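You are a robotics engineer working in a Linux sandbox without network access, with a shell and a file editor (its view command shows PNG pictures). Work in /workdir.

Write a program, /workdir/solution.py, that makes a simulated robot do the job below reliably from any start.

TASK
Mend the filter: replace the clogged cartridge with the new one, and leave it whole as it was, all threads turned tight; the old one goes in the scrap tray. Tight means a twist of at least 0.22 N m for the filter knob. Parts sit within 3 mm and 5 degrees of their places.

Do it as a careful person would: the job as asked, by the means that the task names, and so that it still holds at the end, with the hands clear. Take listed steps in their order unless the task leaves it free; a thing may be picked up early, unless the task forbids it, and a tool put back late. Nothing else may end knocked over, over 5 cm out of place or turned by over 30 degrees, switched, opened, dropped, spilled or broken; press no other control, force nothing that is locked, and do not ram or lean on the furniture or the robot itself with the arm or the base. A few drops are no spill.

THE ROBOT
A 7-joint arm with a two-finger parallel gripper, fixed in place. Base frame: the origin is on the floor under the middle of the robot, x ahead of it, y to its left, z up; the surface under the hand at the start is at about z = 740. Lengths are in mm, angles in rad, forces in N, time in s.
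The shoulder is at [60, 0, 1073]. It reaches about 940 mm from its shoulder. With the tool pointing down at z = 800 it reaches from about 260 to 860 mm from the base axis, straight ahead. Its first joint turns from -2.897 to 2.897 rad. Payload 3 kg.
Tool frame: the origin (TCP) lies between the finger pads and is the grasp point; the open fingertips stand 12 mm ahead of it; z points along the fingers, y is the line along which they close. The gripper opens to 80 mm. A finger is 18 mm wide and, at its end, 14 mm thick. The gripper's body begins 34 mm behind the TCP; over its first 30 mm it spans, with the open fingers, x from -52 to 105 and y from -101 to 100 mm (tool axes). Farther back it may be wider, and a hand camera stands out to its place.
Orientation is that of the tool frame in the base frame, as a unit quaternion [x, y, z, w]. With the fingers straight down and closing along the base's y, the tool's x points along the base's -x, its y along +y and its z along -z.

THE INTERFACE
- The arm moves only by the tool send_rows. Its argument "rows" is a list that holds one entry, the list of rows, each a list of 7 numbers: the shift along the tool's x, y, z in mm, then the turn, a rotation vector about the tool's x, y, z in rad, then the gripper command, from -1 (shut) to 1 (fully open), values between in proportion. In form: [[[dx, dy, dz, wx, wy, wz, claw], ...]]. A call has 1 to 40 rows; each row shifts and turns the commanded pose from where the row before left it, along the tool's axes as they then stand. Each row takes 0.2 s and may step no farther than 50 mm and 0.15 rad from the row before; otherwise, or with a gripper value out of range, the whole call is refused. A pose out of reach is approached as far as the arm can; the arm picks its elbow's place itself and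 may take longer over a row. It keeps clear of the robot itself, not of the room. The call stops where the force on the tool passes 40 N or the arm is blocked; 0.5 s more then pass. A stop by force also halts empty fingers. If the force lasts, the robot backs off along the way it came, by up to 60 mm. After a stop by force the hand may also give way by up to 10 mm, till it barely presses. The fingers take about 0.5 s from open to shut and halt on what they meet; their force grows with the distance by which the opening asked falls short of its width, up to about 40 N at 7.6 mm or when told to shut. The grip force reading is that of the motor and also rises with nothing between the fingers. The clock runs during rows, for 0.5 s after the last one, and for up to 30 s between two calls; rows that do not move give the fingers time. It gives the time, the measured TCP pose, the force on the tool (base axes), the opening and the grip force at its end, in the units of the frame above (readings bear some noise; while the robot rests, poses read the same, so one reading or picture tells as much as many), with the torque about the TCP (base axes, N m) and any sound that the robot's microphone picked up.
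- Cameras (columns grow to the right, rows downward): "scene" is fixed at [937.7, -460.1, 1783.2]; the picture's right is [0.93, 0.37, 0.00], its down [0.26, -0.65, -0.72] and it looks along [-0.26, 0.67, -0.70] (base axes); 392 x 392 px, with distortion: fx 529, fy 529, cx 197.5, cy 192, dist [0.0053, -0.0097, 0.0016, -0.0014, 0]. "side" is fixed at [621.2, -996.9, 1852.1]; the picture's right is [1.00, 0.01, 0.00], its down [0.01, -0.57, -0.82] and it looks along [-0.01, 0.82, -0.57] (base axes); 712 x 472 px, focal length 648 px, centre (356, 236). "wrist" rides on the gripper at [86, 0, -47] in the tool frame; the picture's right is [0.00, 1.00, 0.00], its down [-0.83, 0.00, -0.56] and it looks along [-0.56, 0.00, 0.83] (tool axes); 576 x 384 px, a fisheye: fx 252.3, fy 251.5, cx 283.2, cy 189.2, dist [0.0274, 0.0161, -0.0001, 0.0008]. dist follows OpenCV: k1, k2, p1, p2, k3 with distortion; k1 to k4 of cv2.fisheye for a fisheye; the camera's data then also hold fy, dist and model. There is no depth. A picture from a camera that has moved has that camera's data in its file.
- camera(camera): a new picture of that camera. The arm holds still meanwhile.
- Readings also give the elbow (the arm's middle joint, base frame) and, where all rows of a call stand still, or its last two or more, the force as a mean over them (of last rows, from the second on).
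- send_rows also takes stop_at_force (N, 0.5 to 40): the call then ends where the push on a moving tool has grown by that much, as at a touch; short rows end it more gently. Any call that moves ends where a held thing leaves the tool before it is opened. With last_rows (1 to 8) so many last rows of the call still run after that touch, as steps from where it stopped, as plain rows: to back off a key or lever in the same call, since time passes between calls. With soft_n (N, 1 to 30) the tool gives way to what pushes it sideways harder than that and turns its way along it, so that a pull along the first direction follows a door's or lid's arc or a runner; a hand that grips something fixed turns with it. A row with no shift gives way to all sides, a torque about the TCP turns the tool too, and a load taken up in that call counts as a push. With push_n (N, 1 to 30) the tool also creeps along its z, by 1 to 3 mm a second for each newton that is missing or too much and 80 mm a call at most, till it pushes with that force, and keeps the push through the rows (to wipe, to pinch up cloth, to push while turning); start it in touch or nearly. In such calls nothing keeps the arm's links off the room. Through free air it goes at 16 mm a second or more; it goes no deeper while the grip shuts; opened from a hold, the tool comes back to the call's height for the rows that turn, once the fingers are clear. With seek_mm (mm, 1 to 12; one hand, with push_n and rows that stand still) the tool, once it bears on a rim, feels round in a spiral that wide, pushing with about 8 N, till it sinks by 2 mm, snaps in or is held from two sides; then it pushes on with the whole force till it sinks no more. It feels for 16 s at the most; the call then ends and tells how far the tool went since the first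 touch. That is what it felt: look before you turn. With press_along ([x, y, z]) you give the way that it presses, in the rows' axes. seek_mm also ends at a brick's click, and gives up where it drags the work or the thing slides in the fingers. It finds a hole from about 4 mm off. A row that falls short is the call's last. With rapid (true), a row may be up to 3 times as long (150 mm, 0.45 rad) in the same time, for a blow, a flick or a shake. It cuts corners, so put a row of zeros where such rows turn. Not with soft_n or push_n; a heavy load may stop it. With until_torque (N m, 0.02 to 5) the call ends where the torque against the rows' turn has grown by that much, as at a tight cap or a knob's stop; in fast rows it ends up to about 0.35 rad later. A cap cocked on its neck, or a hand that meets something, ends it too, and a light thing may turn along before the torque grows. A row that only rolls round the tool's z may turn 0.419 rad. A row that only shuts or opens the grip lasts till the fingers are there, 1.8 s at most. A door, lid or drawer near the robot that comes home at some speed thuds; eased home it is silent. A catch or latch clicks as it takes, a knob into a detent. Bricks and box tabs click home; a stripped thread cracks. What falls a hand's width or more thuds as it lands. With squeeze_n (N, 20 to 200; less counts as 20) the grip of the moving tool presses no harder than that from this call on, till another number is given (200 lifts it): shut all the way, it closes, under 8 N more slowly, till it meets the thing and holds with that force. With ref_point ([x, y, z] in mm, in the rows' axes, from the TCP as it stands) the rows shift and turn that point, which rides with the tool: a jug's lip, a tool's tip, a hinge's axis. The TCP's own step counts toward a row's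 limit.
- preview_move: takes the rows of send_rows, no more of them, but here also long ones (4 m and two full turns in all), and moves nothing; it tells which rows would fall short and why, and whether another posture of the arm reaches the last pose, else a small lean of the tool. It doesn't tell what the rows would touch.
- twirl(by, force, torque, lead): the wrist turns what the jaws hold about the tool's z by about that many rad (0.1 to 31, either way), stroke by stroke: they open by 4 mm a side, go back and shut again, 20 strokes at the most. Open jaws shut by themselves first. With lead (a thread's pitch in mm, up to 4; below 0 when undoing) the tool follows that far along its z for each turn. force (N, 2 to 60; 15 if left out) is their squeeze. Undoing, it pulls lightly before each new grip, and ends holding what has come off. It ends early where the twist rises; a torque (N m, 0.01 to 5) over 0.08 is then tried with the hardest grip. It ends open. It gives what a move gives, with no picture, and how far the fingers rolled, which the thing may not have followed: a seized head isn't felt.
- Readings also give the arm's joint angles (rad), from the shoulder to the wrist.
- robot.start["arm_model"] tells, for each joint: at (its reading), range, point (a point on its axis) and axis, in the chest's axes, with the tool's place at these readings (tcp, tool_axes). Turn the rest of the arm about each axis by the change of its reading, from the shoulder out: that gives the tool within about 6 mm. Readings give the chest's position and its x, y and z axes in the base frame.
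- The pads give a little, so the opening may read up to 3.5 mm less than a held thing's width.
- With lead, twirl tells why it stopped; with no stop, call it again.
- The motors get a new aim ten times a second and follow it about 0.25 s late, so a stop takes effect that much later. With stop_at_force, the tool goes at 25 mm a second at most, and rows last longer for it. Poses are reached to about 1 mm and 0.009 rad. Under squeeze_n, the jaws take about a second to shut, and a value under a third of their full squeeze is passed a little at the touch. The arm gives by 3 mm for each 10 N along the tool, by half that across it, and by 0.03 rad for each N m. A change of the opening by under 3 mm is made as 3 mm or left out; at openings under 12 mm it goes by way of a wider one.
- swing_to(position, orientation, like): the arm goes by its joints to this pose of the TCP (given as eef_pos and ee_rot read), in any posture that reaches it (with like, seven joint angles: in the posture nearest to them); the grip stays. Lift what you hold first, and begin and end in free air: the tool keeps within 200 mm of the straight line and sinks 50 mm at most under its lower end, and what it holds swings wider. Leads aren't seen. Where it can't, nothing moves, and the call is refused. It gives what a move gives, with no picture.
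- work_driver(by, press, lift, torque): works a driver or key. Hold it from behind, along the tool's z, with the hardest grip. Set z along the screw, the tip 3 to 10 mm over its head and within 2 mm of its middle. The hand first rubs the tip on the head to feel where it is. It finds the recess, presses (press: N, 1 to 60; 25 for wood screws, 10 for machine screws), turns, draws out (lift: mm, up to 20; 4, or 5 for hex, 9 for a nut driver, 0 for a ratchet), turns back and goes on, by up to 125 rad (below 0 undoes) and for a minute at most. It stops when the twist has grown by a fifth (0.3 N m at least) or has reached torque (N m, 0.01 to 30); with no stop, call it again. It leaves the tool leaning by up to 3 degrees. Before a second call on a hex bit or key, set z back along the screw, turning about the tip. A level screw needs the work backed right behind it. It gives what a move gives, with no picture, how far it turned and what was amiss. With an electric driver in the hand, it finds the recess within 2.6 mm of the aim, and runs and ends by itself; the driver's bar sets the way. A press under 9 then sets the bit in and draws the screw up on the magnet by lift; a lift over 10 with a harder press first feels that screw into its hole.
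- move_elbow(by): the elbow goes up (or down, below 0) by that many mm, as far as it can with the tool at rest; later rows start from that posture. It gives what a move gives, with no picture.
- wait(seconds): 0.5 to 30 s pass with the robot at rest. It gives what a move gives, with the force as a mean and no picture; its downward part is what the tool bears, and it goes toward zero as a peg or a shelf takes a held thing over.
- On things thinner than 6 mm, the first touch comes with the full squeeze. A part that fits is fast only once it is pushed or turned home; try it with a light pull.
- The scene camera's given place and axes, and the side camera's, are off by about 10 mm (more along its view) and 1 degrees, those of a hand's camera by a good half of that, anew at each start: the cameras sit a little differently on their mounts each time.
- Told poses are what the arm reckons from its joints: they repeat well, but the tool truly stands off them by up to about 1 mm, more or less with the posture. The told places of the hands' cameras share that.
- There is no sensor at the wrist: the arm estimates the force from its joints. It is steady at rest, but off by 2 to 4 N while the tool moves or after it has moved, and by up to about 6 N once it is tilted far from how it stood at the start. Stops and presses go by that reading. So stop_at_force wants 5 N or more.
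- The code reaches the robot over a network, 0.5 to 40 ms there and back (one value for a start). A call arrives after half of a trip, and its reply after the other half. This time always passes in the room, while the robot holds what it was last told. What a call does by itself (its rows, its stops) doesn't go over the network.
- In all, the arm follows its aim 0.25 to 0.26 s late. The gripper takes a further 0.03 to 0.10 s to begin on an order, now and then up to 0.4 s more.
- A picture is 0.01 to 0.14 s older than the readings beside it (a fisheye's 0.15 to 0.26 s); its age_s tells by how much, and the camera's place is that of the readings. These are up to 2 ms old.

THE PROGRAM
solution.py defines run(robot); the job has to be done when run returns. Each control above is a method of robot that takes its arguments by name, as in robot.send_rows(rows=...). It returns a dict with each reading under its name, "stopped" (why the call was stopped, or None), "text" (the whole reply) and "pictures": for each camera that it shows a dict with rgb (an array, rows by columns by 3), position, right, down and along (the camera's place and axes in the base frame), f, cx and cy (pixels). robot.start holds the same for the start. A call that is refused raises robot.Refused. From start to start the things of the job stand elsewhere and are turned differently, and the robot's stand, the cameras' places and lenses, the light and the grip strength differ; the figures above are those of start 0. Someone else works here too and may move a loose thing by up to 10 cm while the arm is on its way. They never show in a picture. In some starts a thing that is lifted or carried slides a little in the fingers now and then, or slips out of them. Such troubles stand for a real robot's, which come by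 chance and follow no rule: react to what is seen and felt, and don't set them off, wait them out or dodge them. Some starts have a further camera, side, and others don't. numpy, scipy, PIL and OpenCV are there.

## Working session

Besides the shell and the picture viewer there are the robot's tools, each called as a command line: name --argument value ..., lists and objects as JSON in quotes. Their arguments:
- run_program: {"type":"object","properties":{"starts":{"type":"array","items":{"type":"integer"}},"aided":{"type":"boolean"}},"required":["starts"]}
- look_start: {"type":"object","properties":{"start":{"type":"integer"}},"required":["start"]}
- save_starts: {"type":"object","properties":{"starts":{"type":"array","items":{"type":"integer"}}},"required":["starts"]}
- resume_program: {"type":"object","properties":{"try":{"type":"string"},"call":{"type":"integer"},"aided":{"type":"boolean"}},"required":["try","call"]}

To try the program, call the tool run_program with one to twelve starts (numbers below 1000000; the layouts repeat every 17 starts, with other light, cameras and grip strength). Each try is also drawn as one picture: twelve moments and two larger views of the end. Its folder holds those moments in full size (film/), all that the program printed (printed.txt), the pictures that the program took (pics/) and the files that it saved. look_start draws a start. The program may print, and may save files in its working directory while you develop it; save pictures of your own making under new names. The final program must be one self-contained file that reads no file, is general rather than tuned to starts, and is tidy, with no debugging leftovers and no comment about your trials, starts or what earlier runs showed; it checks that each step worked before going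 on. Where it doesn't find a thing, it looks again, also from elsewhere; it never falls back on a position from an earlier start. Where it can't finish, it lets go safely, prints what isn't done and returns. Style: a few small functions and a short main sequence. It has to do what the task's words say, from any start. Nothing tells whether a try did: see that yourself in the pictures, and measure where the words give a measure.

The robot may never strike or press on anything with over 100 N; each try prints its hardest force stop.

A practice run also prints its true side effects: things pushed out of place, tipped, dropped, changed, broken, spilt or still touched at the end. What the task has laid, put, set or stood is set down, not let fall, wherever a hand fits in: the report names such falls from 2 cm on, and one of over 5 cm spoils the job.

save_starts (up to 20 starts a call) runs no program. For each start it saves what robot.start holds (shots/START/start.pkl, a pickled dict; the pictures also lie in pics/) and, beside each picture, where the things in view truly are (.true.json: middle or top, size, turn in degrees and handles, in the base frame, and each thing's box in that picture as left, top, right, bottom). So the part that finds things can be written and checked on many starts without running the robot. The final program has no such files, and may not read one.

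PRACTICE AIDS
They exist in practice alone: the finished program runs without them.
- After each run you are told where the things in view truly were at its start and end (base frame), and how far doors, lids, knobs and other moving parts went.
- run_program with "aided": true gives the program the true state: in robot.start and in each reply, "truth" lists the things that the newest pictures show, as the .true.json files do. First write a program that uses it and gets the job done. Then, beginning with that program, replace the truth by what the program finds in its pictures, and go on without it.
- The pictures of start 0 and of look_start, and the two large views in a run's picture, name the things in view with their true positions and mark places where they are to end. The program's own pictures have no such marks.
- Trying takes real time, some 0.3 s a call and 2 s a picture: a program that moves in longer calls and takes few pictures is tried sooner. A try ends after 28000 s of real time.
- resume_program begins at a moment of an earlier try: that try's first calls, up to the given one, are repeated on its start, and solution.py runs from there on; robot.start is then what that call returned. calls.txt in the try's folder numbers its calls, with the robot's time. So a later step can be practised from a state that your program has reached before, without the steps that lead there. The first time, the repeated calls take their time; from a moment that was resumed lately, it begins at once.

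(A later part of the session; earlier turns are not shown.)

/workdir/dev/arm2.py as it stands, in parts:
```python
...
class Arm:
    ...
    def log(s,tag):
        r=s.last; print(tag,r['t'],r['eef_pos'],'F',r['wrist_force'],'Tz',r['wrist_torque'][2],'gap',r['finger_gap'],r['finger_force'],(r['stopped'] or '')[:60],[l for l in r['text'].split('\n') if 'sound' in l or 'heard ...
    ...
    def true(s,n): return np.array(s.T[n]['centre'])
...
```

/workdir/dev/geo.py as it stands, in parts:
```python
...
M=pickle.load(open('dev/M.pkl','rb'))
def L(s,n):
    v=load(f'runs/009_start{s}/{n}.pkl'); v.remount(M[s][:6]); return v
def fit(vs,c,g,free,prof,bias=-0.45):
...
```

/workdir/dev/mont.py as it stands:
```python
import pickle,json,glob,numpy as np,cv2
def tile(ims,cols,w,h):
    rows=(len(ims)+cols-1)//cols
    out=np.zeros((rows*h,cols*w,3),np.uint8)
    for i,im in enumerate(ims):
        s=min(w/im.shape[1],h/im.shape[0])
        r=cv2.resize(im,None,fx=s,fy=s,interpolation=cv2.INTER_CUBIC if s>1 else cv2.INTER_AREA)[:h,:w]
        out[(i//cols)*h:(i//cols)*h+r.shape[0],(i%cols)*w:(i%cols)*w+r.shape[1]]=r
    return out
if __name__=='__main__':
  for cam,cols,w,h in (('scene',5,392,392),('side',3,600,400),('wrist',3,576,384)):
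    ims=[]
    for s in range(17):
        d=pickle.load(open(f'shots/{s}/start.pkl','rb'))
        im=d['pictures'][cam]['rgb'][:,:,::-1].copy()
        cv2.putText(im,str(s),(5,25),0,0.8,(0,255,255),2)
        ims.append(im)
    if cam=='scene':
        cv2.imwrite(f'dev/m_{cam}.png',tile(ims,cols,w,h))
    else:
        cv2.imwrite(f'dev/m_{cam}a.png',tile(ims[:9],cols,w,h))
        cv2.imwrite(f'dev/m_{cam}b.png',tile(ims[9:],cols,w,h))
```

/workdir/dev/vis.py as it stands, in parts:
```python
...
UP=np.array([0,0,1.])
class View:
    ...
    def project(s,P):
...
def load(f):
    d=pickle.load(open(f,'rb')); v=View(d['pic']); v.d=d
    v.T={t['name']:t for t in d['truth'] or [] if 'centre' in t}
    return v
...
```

View /workdir/dev/v.png

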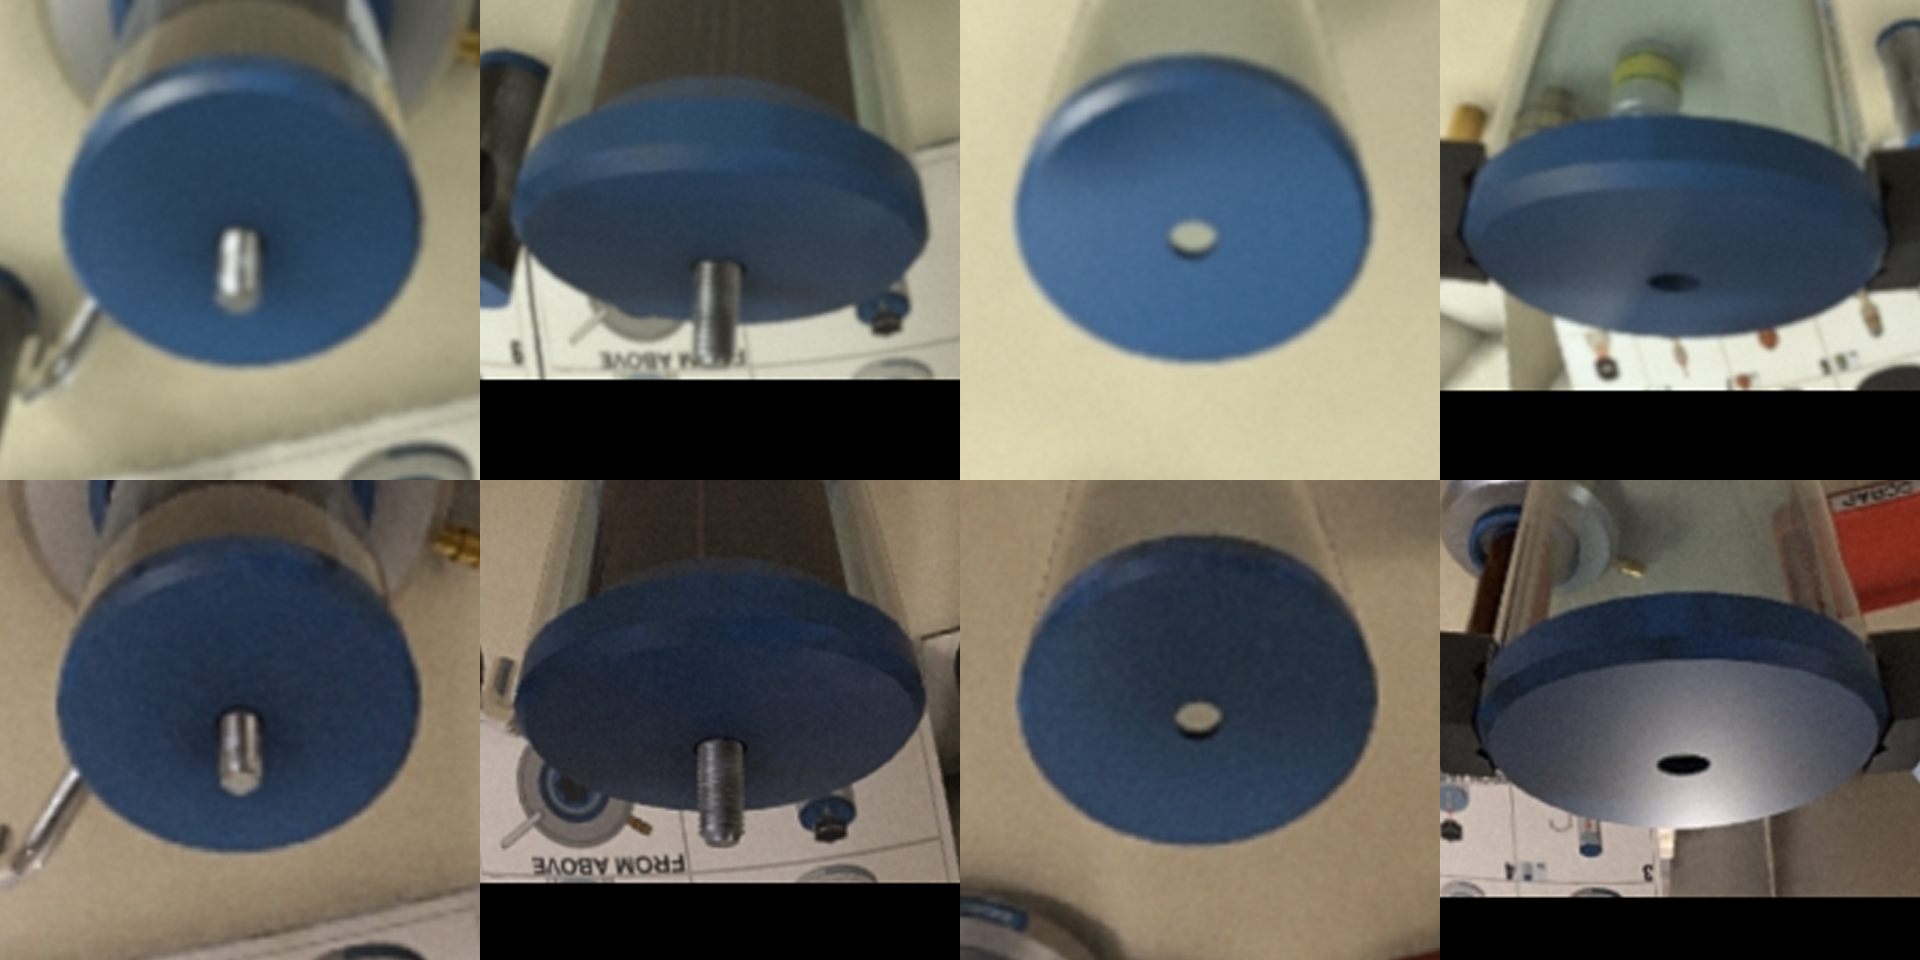

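```bash
cd /workdir; cat > dev/geo3.py <<'E'
import sys; sys.path.insert(0,'/workdir/dev')
from geo import *
for s in (1,2,4,7,11):
    F=M[s][6:8]
    o=lambda n,x,m,k:print(s,'  ',n,x[:2]-F,x[2].round(2),x[5:],m.round(2),k)
    o('ring',*fit([L(s,n) for n in ('b0','b1','n0','c4')],np.r_[F,771],[36,7],[0,1,2,5,6],cyl))
    v=L(s,'c4'); o('cap in hand',*fit([v],v.d['p']+2*UP,[22,8,0.7],[0,1,2,6,7],lambda g:[(g[0]-g[2],0),(g[0],-g[2]),(g[0],-g[1])]))
ims=[]
for s,n in ((4,'f8'),(4,'f7'),(4,'f9'),(1,'h1'),(1,'c1'),(1,'f4')):
    v=L(s,n); F=M[s][6:8]; d=np.array([np.cos(-.262),np.sin(-.262),0])
    r,z=np.mgrid[0:0:1j,0:0:1j]
    z,r=np.mgrid[900:740:-1/3,-10:150:1/3]
    px=v.project(np.r_[F,0]+r[...,None]*d+z[...,None]*UP).astype(np.float32); im=cv2.remap(v.rgb[:,:,::-1].astype(np.uint8),px[...,0],px[...,1],1)
    for k in range(0,480,60): im[k,::4]=255; im[::4,(k+30)%480]=255
    ims.append(im)
cv2.imwrite('dev/v.png',tile(ims,6,300,300))
E
python3 dev/geo3.py
```

```text
1    ring [-0.09  0.56] 773.07 [36.28  6.32] 0.17 233
1    cap in hand [-240.72   58.58] 1003.68 [22.    8.09  0.96] 0.15 65
2    ring [0.36 0.35] 773.78 [35.75  8.7 ] 0.28 282
2    cap in hand [-102.63  284.08] 1001.86 [22.    6.68 -0.65] 0.18 65
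4    ring [-0.15  0.37] 773.43 [36.14  6.39] 0.24 281
4    cap in hand [-225.09  159.93] 1002.33 [22.    7.66  0.23] 0.1 61
7    ring [0.46 0.37] 772.58 [36.26  7.17] 0.31 280
7    cap in hand [-148.7   244.08] 1003.01 [22.    7.76  0.46] 0.11 60
11    ring [-0.48  0.47] 774.14 [35.88  9.04] 0.29 281
11    cap in hand [-125.54  205.77] 1001.62 [22.    7.32  0.06] 0.11 56
```

View /workdir/dev/v.png

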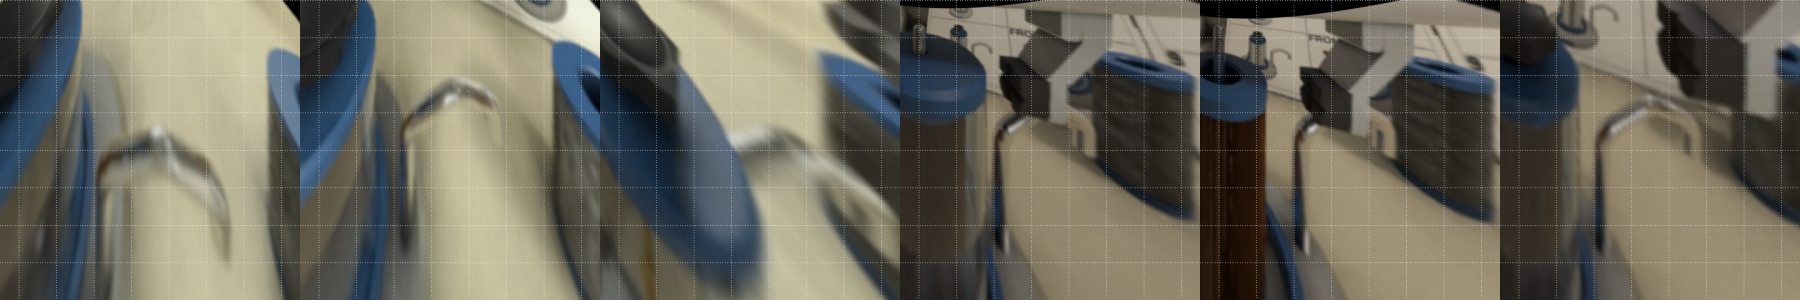

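```bash
cd /workdir; cat > dev/p1_head.py <<'E'
"""Replace the clogged cartridge of the water filter.

The knob is unscrewed and parked, the housing is parked, the old cartridge goes in the scrap
tray, the new one goes on the rod, and housing and knob go back on. Every part is found afresh
with the wrist camera, which is first calibrated on the filter's lid. Lengths are in mm.
"""
from dataclasses import dataclass

import cv2
import numpy as np
from scipy import ndimage
from scipy.optimize import least_squares
from scipy.spatial.transform import Rotation

UP = np.array([0.0, 0.0, 1.0])
SHOULDER = np.array([60.0, 0.0, 1073.0])
TABLE = 740.0
SEAT = TABLE + 24          # floor of the filter base, under housing and cartridge
RING_TOP = TABLE + 33      # blue ring around that floor
LID_TOP = TABLE + 132      # top of the seated housing
ROD_TOP = TABLE + 146
TRAY_FLOOR = TABLE + 4
TRAY_RIM = TABLE + 25
TRAVEL = TABLE + 268       # hand height at which a held part clears everything on the table
PITCH = 1.0                # of the knob's thread
TIGHT = 0.38               # N m, a safe margin over the 0.22 asked for
SQUEEZE = 35               # N, for carrying
EDGE_BIAS = 0.45           # px by which blur moves the outline of a dark part inward


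class Trouble(Exception):
    """A step went wrong in a way that another attempt may mend."""


class GiveUp(Exception):
    """The job cannot go on."""


# ---------------------------------------------------------------- geometry

def heading(angle):
    return np.array([np.cos(angle), np.sin(angle), 0.0])


def azimuth(point):
    return np.arctan2(point[1] - SHOULDER[1], point[0] - SHOULDER[0])


def at(point, z):
    return np.array([point[0], point[1], z], float)


def apart(a, b):
    return np.hypot(a[..., 0] - b[..., 0], a[..., 1] - b[..., 1])


def arc(radius, z, first=-165, last=165, count=12):
    angle = np.radians(np.linspace(first, last, count))
    return np.stack([radius * np.cos(angle), radius * np.sin(angle), np.full(count, z)], -1)


def grid(centre, half, step):
    steps = np.arange(-half, half + step / 2, step)
    x, y = np.meshgrid(steps, steps, indexing="ij")
    return centre + np.stack([x, y, 0 * x], -1)


def ramp(value, low, high):
    return np.clip((value - low) / (high - low), 0, 1)


def tool_axes(yaw, tilt=0.0):
    """Fingers down and closing across the heading yaw, their tips swung toward it by tilt."""
    return Rotation.from_euler("ZY", [yaw, np.pi - tilt]).as_matrix()


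def lean_axes(pose):
    """Axes of a part whose pose is (x, y, z of its top's middle, lean about x, lean about y)."""
    return Rotation.from_rotvec([pose[3], pose[4], 0.0]).as_matrix()


# ---------------------------------------------------------------- the parts

@dataclass
class Shape:
    """A round part as cameras see it, measured from the middle of its top."""
    profile: list              # (radius, z) of the coloured rim whose outline is fitted
    marks: list                # (colour, present, points), with x toward the camera
    colour: str = "blue"


LID_PROFILE = [(27, 0), (29, -2), (29, -8)]
CAP_PROFILE = [(21.7, 0), (22, -0.3), (22, -7.7)]
CAP_MARKS = [("blue", True, np.r_[arc(14.5, 0), arc(19.5, 0)]),
             ("blue", False, arc(27, -2, 60, 300)),
             ("dark", True, arc(4, 0) + [3, 0, 0])]
KNOBBED_MARKS = [("blue", True, arc(25.5, -0.5, -100, 100)),
                 ("blue", False, np.r_[arc(35, -3, 60, 120, 6), arc(35, -3, 240, 300, 6),
                                       arc(33, -12, -50, 50, 6)]),
                 ("blue", False, arc(12, 20))]

KNOBBED_LID = Shape(LID_PROFILE, KNOBBED_MARKS)
WHOLE_FILTER = Shape(LID_PROFILE, KNOBBED_MARKS + [
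    ("dark", True, arc(12, 17)),
    ("blue", True, arc(34, RING_TOP - LID_TOP - 2, -50, 50)),
    ("blue", False, arc(49, SEAT - LID_TOP, -80, 80))])
LID = Shape(LID_PROFILE, [("blue", True, np.r_[arc(16, 0), arc(26, 0)]),
                          ("blue", False, np.r_[arc(34, -2, 60, 300), arc(33, -12, -50, 50, 6)])])
OLD_CAP = Shape(CAP_PROFILE, CAP_MARKS + [("brown", True, arc(21, -35, -45, 45))])
NEW_CAP = Shape(CAP_PROFILE, CAP_MARKS + [("brown", False, arc(21, -35, -45, 45)),
                                          ("blue", False, arc(21, -35, -45, 45))])
RING = Shape([(36, 0), (36, -7.5)], [("blue", True, arc(33.5, 0, -110, 110)),
                                     ("blue", False, arc(43, -8, -110, 110)),
                                     ("blue", False, arc(25, -9, -25, 25) * [0.7, 1, 1])])
KNOB = Shape([(17.6, -3), (17.6, -16)], [("dark", True, np.r_[arc(8, 0), arc(15, -3)]),
                                         ("blue", False, arc(12, 0)),
                                         ("dark", False, np.r_[arc(25, -3, 60, 300),
                                                               arc(26, -16, -60, 60, 6)])], "dark")


@dataclass
class Part:
    """A part to be handled, and where its top was last seen."""
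    name: str
    shape: Shape
    width: float
    height: float
    grip_depth: float          # of the grasp point under its top
    home: float                # height of its top when it sits on the filter
    top: np.ndarray = None


E
cat > dev/p2_vision.py <<'E'
# ---------------------------------------------------------------- seeing

class View:
    """One picture with its camera's geometry and its colour maps."""

    def __init__(self, picture, mount=np.zeros(6)):
        self.focal = np.array([picture["f"], picture.get("fy", picture["f"])])
        self.centre = np.array([picture["cx"], picture["cy"]])
        self.dist = np.array(picture.get("dist", np.zeros(5)), float)
        self.fisheye = picture.get("model") == "fisheye"
        axes = np.array([picture["right"], picture["down"], picture["along"]], float).T
        self.told = np.array(picture["position"], float), Rotation.from_matrix(axes).as_matrix()
        self.remount(mount)
        raw = np.asarray(picture["rgb"], np.float32)
        self.rgb = cv2.GaussianBlur(raw, (0, 0), 0.7)
        red, green, blue = np.moveaxis(self.rgb, -1, 0)
        value = self.rgb.max(-1)
        rows, columns = value.shape
        bright = np.percentile(value[: rows * 2 // 3, columns // 5: -columns // 5], 60)
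        self.contrast = {"blue": raw[..., 2] - raw[..., 0], "dark": -raw.max(-1)}
        self.colour = {"blue": ramp((blue - red) / (blue + red + 20), 0.04, 0.17),
                       "dark": ramp(value / bright, 0.62, 0.42),
                       "brown": ramp((red - green) / (red + green + 8), 0.11, 0.2),
                       "red": ramp((red - green) / (red + green + 20), 0.27, 0.35)
                       * ramp(blue / (green + 1), 0.45, 0.6)}

    def remount(self, mount):
        """Correct the told camera pose by a shift and a turn in the camera's own axes."""
        self.pos = self.told[0] + self.told[1] @ mount[:3]
        self.axes = self.told[1] @ Rotation.from_rotvec(mount[3:]).as_matrix()

    def project(self, points):
        x, y, z = np.moveaxis((points - self.pos) @ self.axes, -1, 0)
        k = self.dist
        if self.fisheye:
            radius = np.hypot(x, y) + 1e-9
            angle = np.arctan2(radius, z)
            q = angle ** 2
            gain = angle * (1 + q * (k[0] + q * (k[1] + q * (k[2] + q * k[3])))) / radius
            u, v = x * gain, y * gain
        else:
            x, y = np.clip(np.array([x, y]) / np.maximum(z, 1e-3), -1.5, 1.5)
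            q = x * x + y * y
            gain = 1 + q * (k[0] + q * (k[1] + q * k[4]))
            u = x * gain + 2 * k[2] * x * y + k[3] * (q + 2 * x * x)
            v = y * gain + 2 * k[3] * x * y + k[2] * (q + 2 * y * y)
        return np.stack([u, v], -1) * self.focal + self.centre

    def read(self, image, points, outside=0.0):
        return sample(image, self.project(points), outside)


def sample(image, pixels, outside):
    return ndimage.map_coordinates(image, [pixels[..., 1], pixels[..., 0]], order=1, cval=outside)


def mark_scores(view, shape, tops):
    """How well the picture's colours agree with the shape standing at each of these places."""
    toward = view.pos - tops
    turn = np.exp(1j * np.arctan2(toward[:, 1], toward[:, 0]))[:, None]
    scores = np.ones(len(tops))
    for colour, present, points in shape.marks:
        flat = turn * (points[:, 0] + 1j * points[:, 1])
        spots = tops[:, None] + np.stack([flat.real, flat.imag, 0 * flat.real + points[:, 2]], -1)
        share = view.read(view.colour[colour], spots).mean(1)
        scores *= share if present else 1 - share
    return scores


def spot(view, shape, centre, half, least=0.25):
    """Rough places of the shape's top in the level square around centre, as (score, place)."""
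    tops = grid(centre, half, 2.0 if half < 300 else 4.0).reshape(-1, 3)
    size = int(2 * shape.profile[-1][0] * view.focal[0] / max(view.pos[2] - centre[2], 40)) + 3
    nearby = cv2.dilate(view.colour[shape.colour], np.ones((size, size), np.uint8))
    tops = tops[view.read(nearby, tops) > 0.6]
    scores = mark_scores(view, shape, tops)
    found = []
    while len(found) < 4 and len(scores) and scores.max() > least:
        best = tops[scores.argmax()]
        found.append((scores.max(), best))
        scores[apart(tops, best) < 25] = 0
    return found


def outline(profile, eye, count=72):
    """The points of a turned profile that form its outline as seen from eye."""
    angle = np.arange(count) * 2 * np.pi / count
    corners = np.array([(0, profile[0][1]), *profile, (0, profile[-1][1])], float)
    radius, z = corners[:-1, :1], corners[:-1, 1:]
    out, rise = np.diff(corners, axis=0).T[:, :, None]
    across = eye[0] * np.cos(angle) + eye[1] * np.sin(angle)
    facing = out * (eye[2] - z) - rise * (across - radius) > 0
    corner, turn = np.nonzero(facing[:-1] != facing[1:])
    radius, z = corners[corner + 1].T
    return np.stack([radius * np.cos(angle[turn]), radius * np.sin(angle[turn]), z], -1)


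def behind(points, eye, radius, low, high):
    """Which points a cylinder on the z axis hides from eye."""
    heights = np.linspace(low, high, 12)[:, None]
    along = np.clip((heights - points[:, 2]) / (eye[2] - points[:, 2]), 0, 1)
    passes = points + along[..., None] * (eye - points)
    return ((apart(passes, UP) < radius) & (along > 0)).any(0)


def trace(view, shape, pose, reach, cover=None):
    """Edges within reach px of the shape's outline: its points, the edges, their normals, and
    the number of points that were tried. cover is a cylinder that hides part of the outline."""
    axes = lean_axes(pose)
    eye = (view.pos - pose[:3]) @ axes
    points = outline(shape.profile, eye)
    if cover:
        points = points[~behind(points, eye, *cover)]
    pixels = view.project(points @ axes.T + pose[:3])
    along = view.project((points + np.cross(UP, points) / 200) @ axes.T + pose[:3]) - pixels
    along /= np.linalg.norm(along, axis=1, keepdims=True) + 1e-9
    middle = view.project(pose[:3] + axes[:, 2] * np.mean(shape.profile, 0)[1])
    normals = along[:, ::-1] * [1, -1]
    normals *= np.sign(((pixels - middle) * normals).sum(1, keepdims=True))
    offsets = np.arange(-reach - 3, reach + 3.1, 0.25)
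    lines = pixels[:, None] + offsets[:, None] * normals[:, None]
    values = np.mean([sample(view.contrast[shape.colour], lines + side * along[:, None], np.nan)
                      for side in (-1.5, 0, 1.5)], 0)
    drop = -4 * ndimage.gaussian_filter1d(np.nan_to_num(values), 4, order=1)[:, 12:-12]
    peak = drop.argmax(1).clip(1, drop.shape[1] - 2)
    before, best, after = (drop[np.arange(len(peak)), peak + k] for k in (-1, 0, 1))
    good = np.isfinite(values).all(1) & (best > 3.5) & (best >= np.maximum(before, after))
    shift = offsets[12 + peak] + (before - after) / np.minimum(before - 2 * best + after, -1e-6) / 8
    edges = pixels + (shift + EDGE_BIAS)[:, None] * normals
    return points[good], edges[good], normals[good], len(points)


def misfit(view, pose, traced):
    points, edges, normals, _ = traced
    return ((view.project(points @ lean_axes(pose).T + pose[:3]) - edges) * normals).sum(1)


def fit(view, shape, pose, slack, cover=None, reaches=(7, 4, 2.5)):
    """Refine a pose on the picture's edges; slack is how far each of its numbers may be off.
    Gives the pose and the share of the outline that then lies on an edge."""
    pose, slack = np.r_[pose, 0, 0][:5], np.array(slack, float)
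    moves = np.zeros(5)
    for reach in reaches:
        traced = trace(view, shape, pose + moves * slack, reach, cover)
        moves = least_squares(
            lambda m: np.r_[misfit(view, pose + m * slack, traced), 0.5 * m], moves,
            loss="soft_l1" if reach > 5 else "cauchy", f_scale=reach / 5).x
    pose = pose + moves * slack
    tolerance = 1.0 if shape is not KNOB else 1.8 * view.focal[0] / np.linalg.norm(view.pos - pose[:3])
    return pose, (np.abs(misfit(view, pose, traced)) < tolerance).sum() / max(traced[3], 12)


def measure(view, shape, centre, half, cover=None, least=0.6):
    """The middle of the shape's top near centre and at its height, or None."""
    for _, rough in spot(view, shape, centre, half):
        pose, share = fit(view, shape, rough, (5, 5, 1, 0, 0), cover)
        if share >= least:
            return at(fit(view, shape, at(pose, centre[2]), (5, 5, 0, 0, 0), cover)[0], centre[2])
    return None


def calibrate(views, lids, cover):
    """The wrist camera's true mount and the lid's place, from its rough places in the views."""
    pixels = [view.project(lid) for view, lid in zip(views, lids)]

    def solve(errors, start, scale):
        def total(x):
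            for view in views:
                view.remount(x[:6])
            return np.concatenate([*errors(np.r_[x[6:], LID_TOP, 0, 0]), x[:3] / 15, x[3:6] / 0.03])
        x = least_squares(total, start, loss="soft_l1", f_scale=scale, x_scale="jac").x
        total(x)
        return x

    x = solve(lambda pose: [view.project(pose[:3]) - pixel for view, pixel in zip(views, pixels)],
              np.r_[np.zeros(6), np.median(lids, 0)[:2]], 1.0)
    for reach in (7, 4, 3, 2.5):
        traces = [trace(view, LID, np.r_[x[6:], LID_TOP, 0, 0], reach, cover) for view in views]
        x = solve(lambda pose: [misfit(v, pose, t) for v, t in zip(views, traces)], x, reach / 10)
    pose = np.r_[x[6:], LID_TOP, 0, 0]
    near = sum((np.abs(misfit(v, pose, t)) < 1.3).sum() for v, t in zip(views, traces))
    return x[:6], pose[:3], near / sum(t[3] for t in traces)


def spot_tray(view, centre, half):
    """The middle of the red tray in the square around centre, or None."""
    cells = grid(at(centre, TRAY_RIM - 3), half, 3.0)
    red = (view.read(view.colour["red"], cells) > 0.5).astype(np.uint8)
    red = cv2.morphologyEx(red, cv2.MORPH_OPEN, np.ones((2, 2), np.uint8))
    best, least = None, np.inf
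    for contour in cv2.findContours(red, cv2.RETR_EXTERNAL, cv2.CHAIN_APPROX_SIMPLE)[0]:
        (column, row), sides, _ = cv2.minAreaRect(contour)
        off = np.abs(3.0 * np.sort(sides) - [112, 142]).max()
        if off < min(least, 28) and cv2.contourArea(contour) > 0.5 * np.prod(sides):
            best, least = cells[0, 0] + [3.0 * row, 3.0 * column, 0], off
    return best


class TableMap:
    """The bare table around the filter and the line where the boards behind it begin."""
    STEP = 4.0

    def __init__(self, view, axis):
        self.cells = grid(at(axis, TABLE), 440, self.STEP)
        rgb = np.stack([view.read(view.rgb[..., k], self.cells) for k in range(3)], -1)
        rgb = cv2.GaussianBlur(rgb, (0, 0), 0.8)
        total = rgb.sum(-1) + 1
        tint = rgb / total[..., None]
        around = (np.abs(apart(self.cells, axis) - 130) < 50) & (total > 60)
        self.tint = np.median(tint[around], 0)
        rough = ndimage.gaussian_gradient_magnitude(np.log(total), 0.8) / self.STEP
        bare = (np.abs(tint - self.tint).sum(-1) < 0.035) & (rough < 0.016) & (total > 60)
        bare = ndimage.binary_opening(ndimage.binary_closing(bare), iterations=2)
        labels, _ = ndimage.label(bare)
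        sizes = np.bincount(labels[around], minlength=2)
        sizes[0] = 0
        bare = np.isin(labels, np.nonzero(sizes > 0.1 * sizes.max())[0])
        self.room = ndimage.distance_transform_edt(bare) * self.STEP
        offsets = self.cells[bare] - at(axis, TABLE)
        normals = np.array([heading(a) for a in azimuth(axis) + np.radians(np.arange(-80, 81, 2))])
        depths = np.percentile(offsets @ normals.T, 99.5, axis=0)
        self.behind = normals[depths.argmin()]
        self.wall = axis @ self.behind + depths.min() + 8


E
cat > dev/t1.py <<'E'
import pickle,glob,json,time,sys
exec(open('/workdir/dev/p1_head.py').read()+open('/workdir/dev/p2_vision.py').read())
sys.path.insert(0,'/workdir/dev'); from mont import tile
np.set_printoptions(precision=1,suppress=True,linewidth=200)
def truth(s):
    T={}
    for f in glob.glob(f'/workdir/shots/{s}/pics/*.true.json'):
        for t in json.load(open(f))['things']: T[t['name']]=np.array(t.get('centre',t.get('top')))
    return T
def ld(f,m=np.zeros(6)):
    d=pickle.load(open(f,'rb')); v=View(d['pic'],m); v.d=d; v.T={t['name']:np.array(t['centre']) for t in d['truth'] or [] if 'centre' in t}; return v
if __name__=='__main__':
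  for s in range(17):
    d=pickle.load(open(f'shots/{s}/start.pkl','rb')); T=truth(s); t=time.time(); o=''
    for cam,p in d['pictures'].items():
        v=View(p)
        f=spot(v,WHOLE_FILTER,at(SHOULDER,LID_TOP),950,0.08); o+=' |%s F:'%cam[:2]+','.join('%.2f/%d'%(sc,apart(x,T['filter knob'])) for sc,x in f)
        f=spot(v,NEW_CAP,at(SHOULDER,838),1000,0.15); o+=' C:'+','.join('%.2f/%d'%(sc,apart(x,T['cartridge'])) for sc,x in f)
        x=spot_tray(v,T['filter knob'],500); o+=' T:'+('-' if x is None else '%d'%apart(x,T['scrap tray']) if 'scrap tray' in T else '?')
    print(s,o,'%.1fs'%(time.time()-t))
E
python3 dev/t1.py
```

```text
0  |sc F:1.00/6 C:0.99/5,0.47/163,0.40/92,0.39/113 T:2 |wr F:0.80/2 C:0.48/3,0.46/648,0.45/257,0.38/89 T:10 |si F:0.95/25 C:0.86/27,0.51/1327,0.45/187,0.40/112 T:27 1.3s
1  |sc F:0.97/34 C:0.76/33,0.49/219,0.44/184,0.41/211 T:39 |wr F:0.62/7 C:0.51/9,0.49/180,0.41/856,0.38/292 T:4 |si F:0.76/7 C:0.87/8,0.59/333,0.58/317,0.53/172 T:- 1.0s
2  |sc F:0.92/24 C:0.91/21,0.46/182,0.37/130,0.37/156 T:29 |wr F:0.45/9 C:0.62/16,0.48/132,0.42/249,0.38/110 T:5 |si F:0.92/9 C:0.97/10,0.43/165,0.31/122,0.21/98 T:2 0.4s
3  |sc F:0.90/33 C:0.95/35,0.51/195,0.40/126,0.31/203 T:39 |wr F:0.70/4 C:0.46/129,0.44/298,0.44/567,0.42/153 T:3 |si F:0.86/13 C:0.90/13,0.54/1445,0.51/1402,0.50/208 T:18 0.8s
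4  |sc F:0.58/22 C:0.68/29,0.60/148,0.38/287,0.33/123 T:13 |wr F:0.98/6,0.10/22 C:0.44/160,0.38/236,0.32/709,0.31/839 T:8 |si F:0.99/2 C:0.91/3,0.48/1539,0.45/198,0.44/1056 T:7 0.9s
5  |sc F:0.99/3 C:0.92/5,0.60/1003,0.59/1028,0.54/1054 T:7 |wr F:0.79/13 C:0.86/21,0.46/200,0.40/215,0.34/214 T:6 |si F:0.97/15 C:0.88/16,0.49/167,0.47/185,0.44/269 T:17 1.0s
6  |sc F:0.95/12,0.15/1211,0.14/1169,0.11/1236 C:0.88/12,0.48/190,0.43/1043,0.42/1455 T:15 |wr F:0.15/4 C:0.44/3,0.39/234,0.35/465,0.34/435 T:2 |si F:0.74/12 C:0.83/11,0.52/193,0.43/1366,0.36/115 T:18 0.8s
7  |sc F:0.98/26 C:0.95/27,0.47/156,0.39/78,0.33/92 T:30 |wr F:0.74/8 C:0.84/10,0.50/176,0.39/170,0.33/634 T:10 |si F:0.19/2 C:0.35/8,0.16/138,0.16/214,0.16/471 T:9 0.5s
8  |sc F:1.00/12,0.15/1085,0.14/1110,0.13/1097 C:0.96/10,0.60/997,0.57/1027,0.49/202 T:14 |wr F:0.79/4 C:0.45/563,0.40/257,0.38/102,0.37/554 T:6 |si F:0.91/5,0.21/1213,0.16/1238,0.09/1188 C:0.94/3,0.47/192,0.45/1205,0.43/72 T:10 0.8s
9  |sc F:0.89/11 C:0.86/9,0.48/146,0.39/143,0.24/166 T:8 |wr F:0.39/11 C:0.62/162,0.35/190,0.30/12,0.28/175 T:9 |si F:0.88/1 C:0.80/2,0.46/133,0.39/1010,0.39/186 T:8 0.6s
10  |sc F:0.97/4 C:0.93/6,0.48/224,0.37/163,0.29/141 T:11 |wr F:0.60/12 C:0.65/164,0.40/580,0.39/141,0.35/289 T:8 |si F:0.98/26 C:0.91/24,0.47/242,0.40/192,0.39/162 T:33 0.5s
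11  |sc F:0.84/19 C:0.87/27,0.63/581,0.58/560,0.54/155 T:14 |wr F:0.91/13 C:0.94/11,0.49/203,0.40/117,0.32/552 T:9 |si F:1.00/7,0.30/91 C:0.93/11,0.49/1009,0.48/191,0.45/245 T:5 0.7s
12  |sc F:0.99/19 C:0.92/14,0.50/227,0.44/1198,0.42/123 T:19 |wr F:0.80/4 C:0.46/166,0.45/141,0.45/501,0.41/271 T:6 |si F:0.74/8 C:0.76/9,0.51/227,0.46/142,0.33/1472 T:5 1.0s
13  |sc F:1.00/22 C:1.00/16,0.47/290,0.41/206,0.40/202 T:26 |wr F:0.53/25 C:0.46/313,0.43/478,0.42/232,0.39/536 T:- |si F:0.94/7 C:0.92/6,0.45/262,0.41/162,0.38/162 T:14 0.8s
14  |sc F:1.00/19 C:0.95/19,0.61/1267,0.49/1240,0.48/201 T:12 |wr F:0.46/5 C:0.56/114,0.50/692,0.48/701,0.45/10 T:3 |si F:0.96/20 C:0.90/25,0.46/194,0.44/1355,0.41/150 T:20 0.6s
15  |sc F:0.89/20 C:0.88/12,0.51/1088,0.48/160,0.45/50 T:26 |wr F:0.72/4 C:0.56/9,0.48/96,0.45/666,0.45/237 T:2 |si F:1.00/8,0.12/1081,0.10/1093,0.10/1105 C:0.98/3,0.55/164,0.49/170,0.45/948 T:19 0.8s
16  |sc F:0.96/12 C:0.99/12,0.48/162,0.40/98,0.38/106 T:14 |wr F:0.79/13 C:0.77/11,0.47/558,0.46/163,0.44/215 T:9 |si F:0.98/15,0.17/68 C:0.96/16,0.48/198,0.46/1402,0.42/112 T:11 0.5s
```

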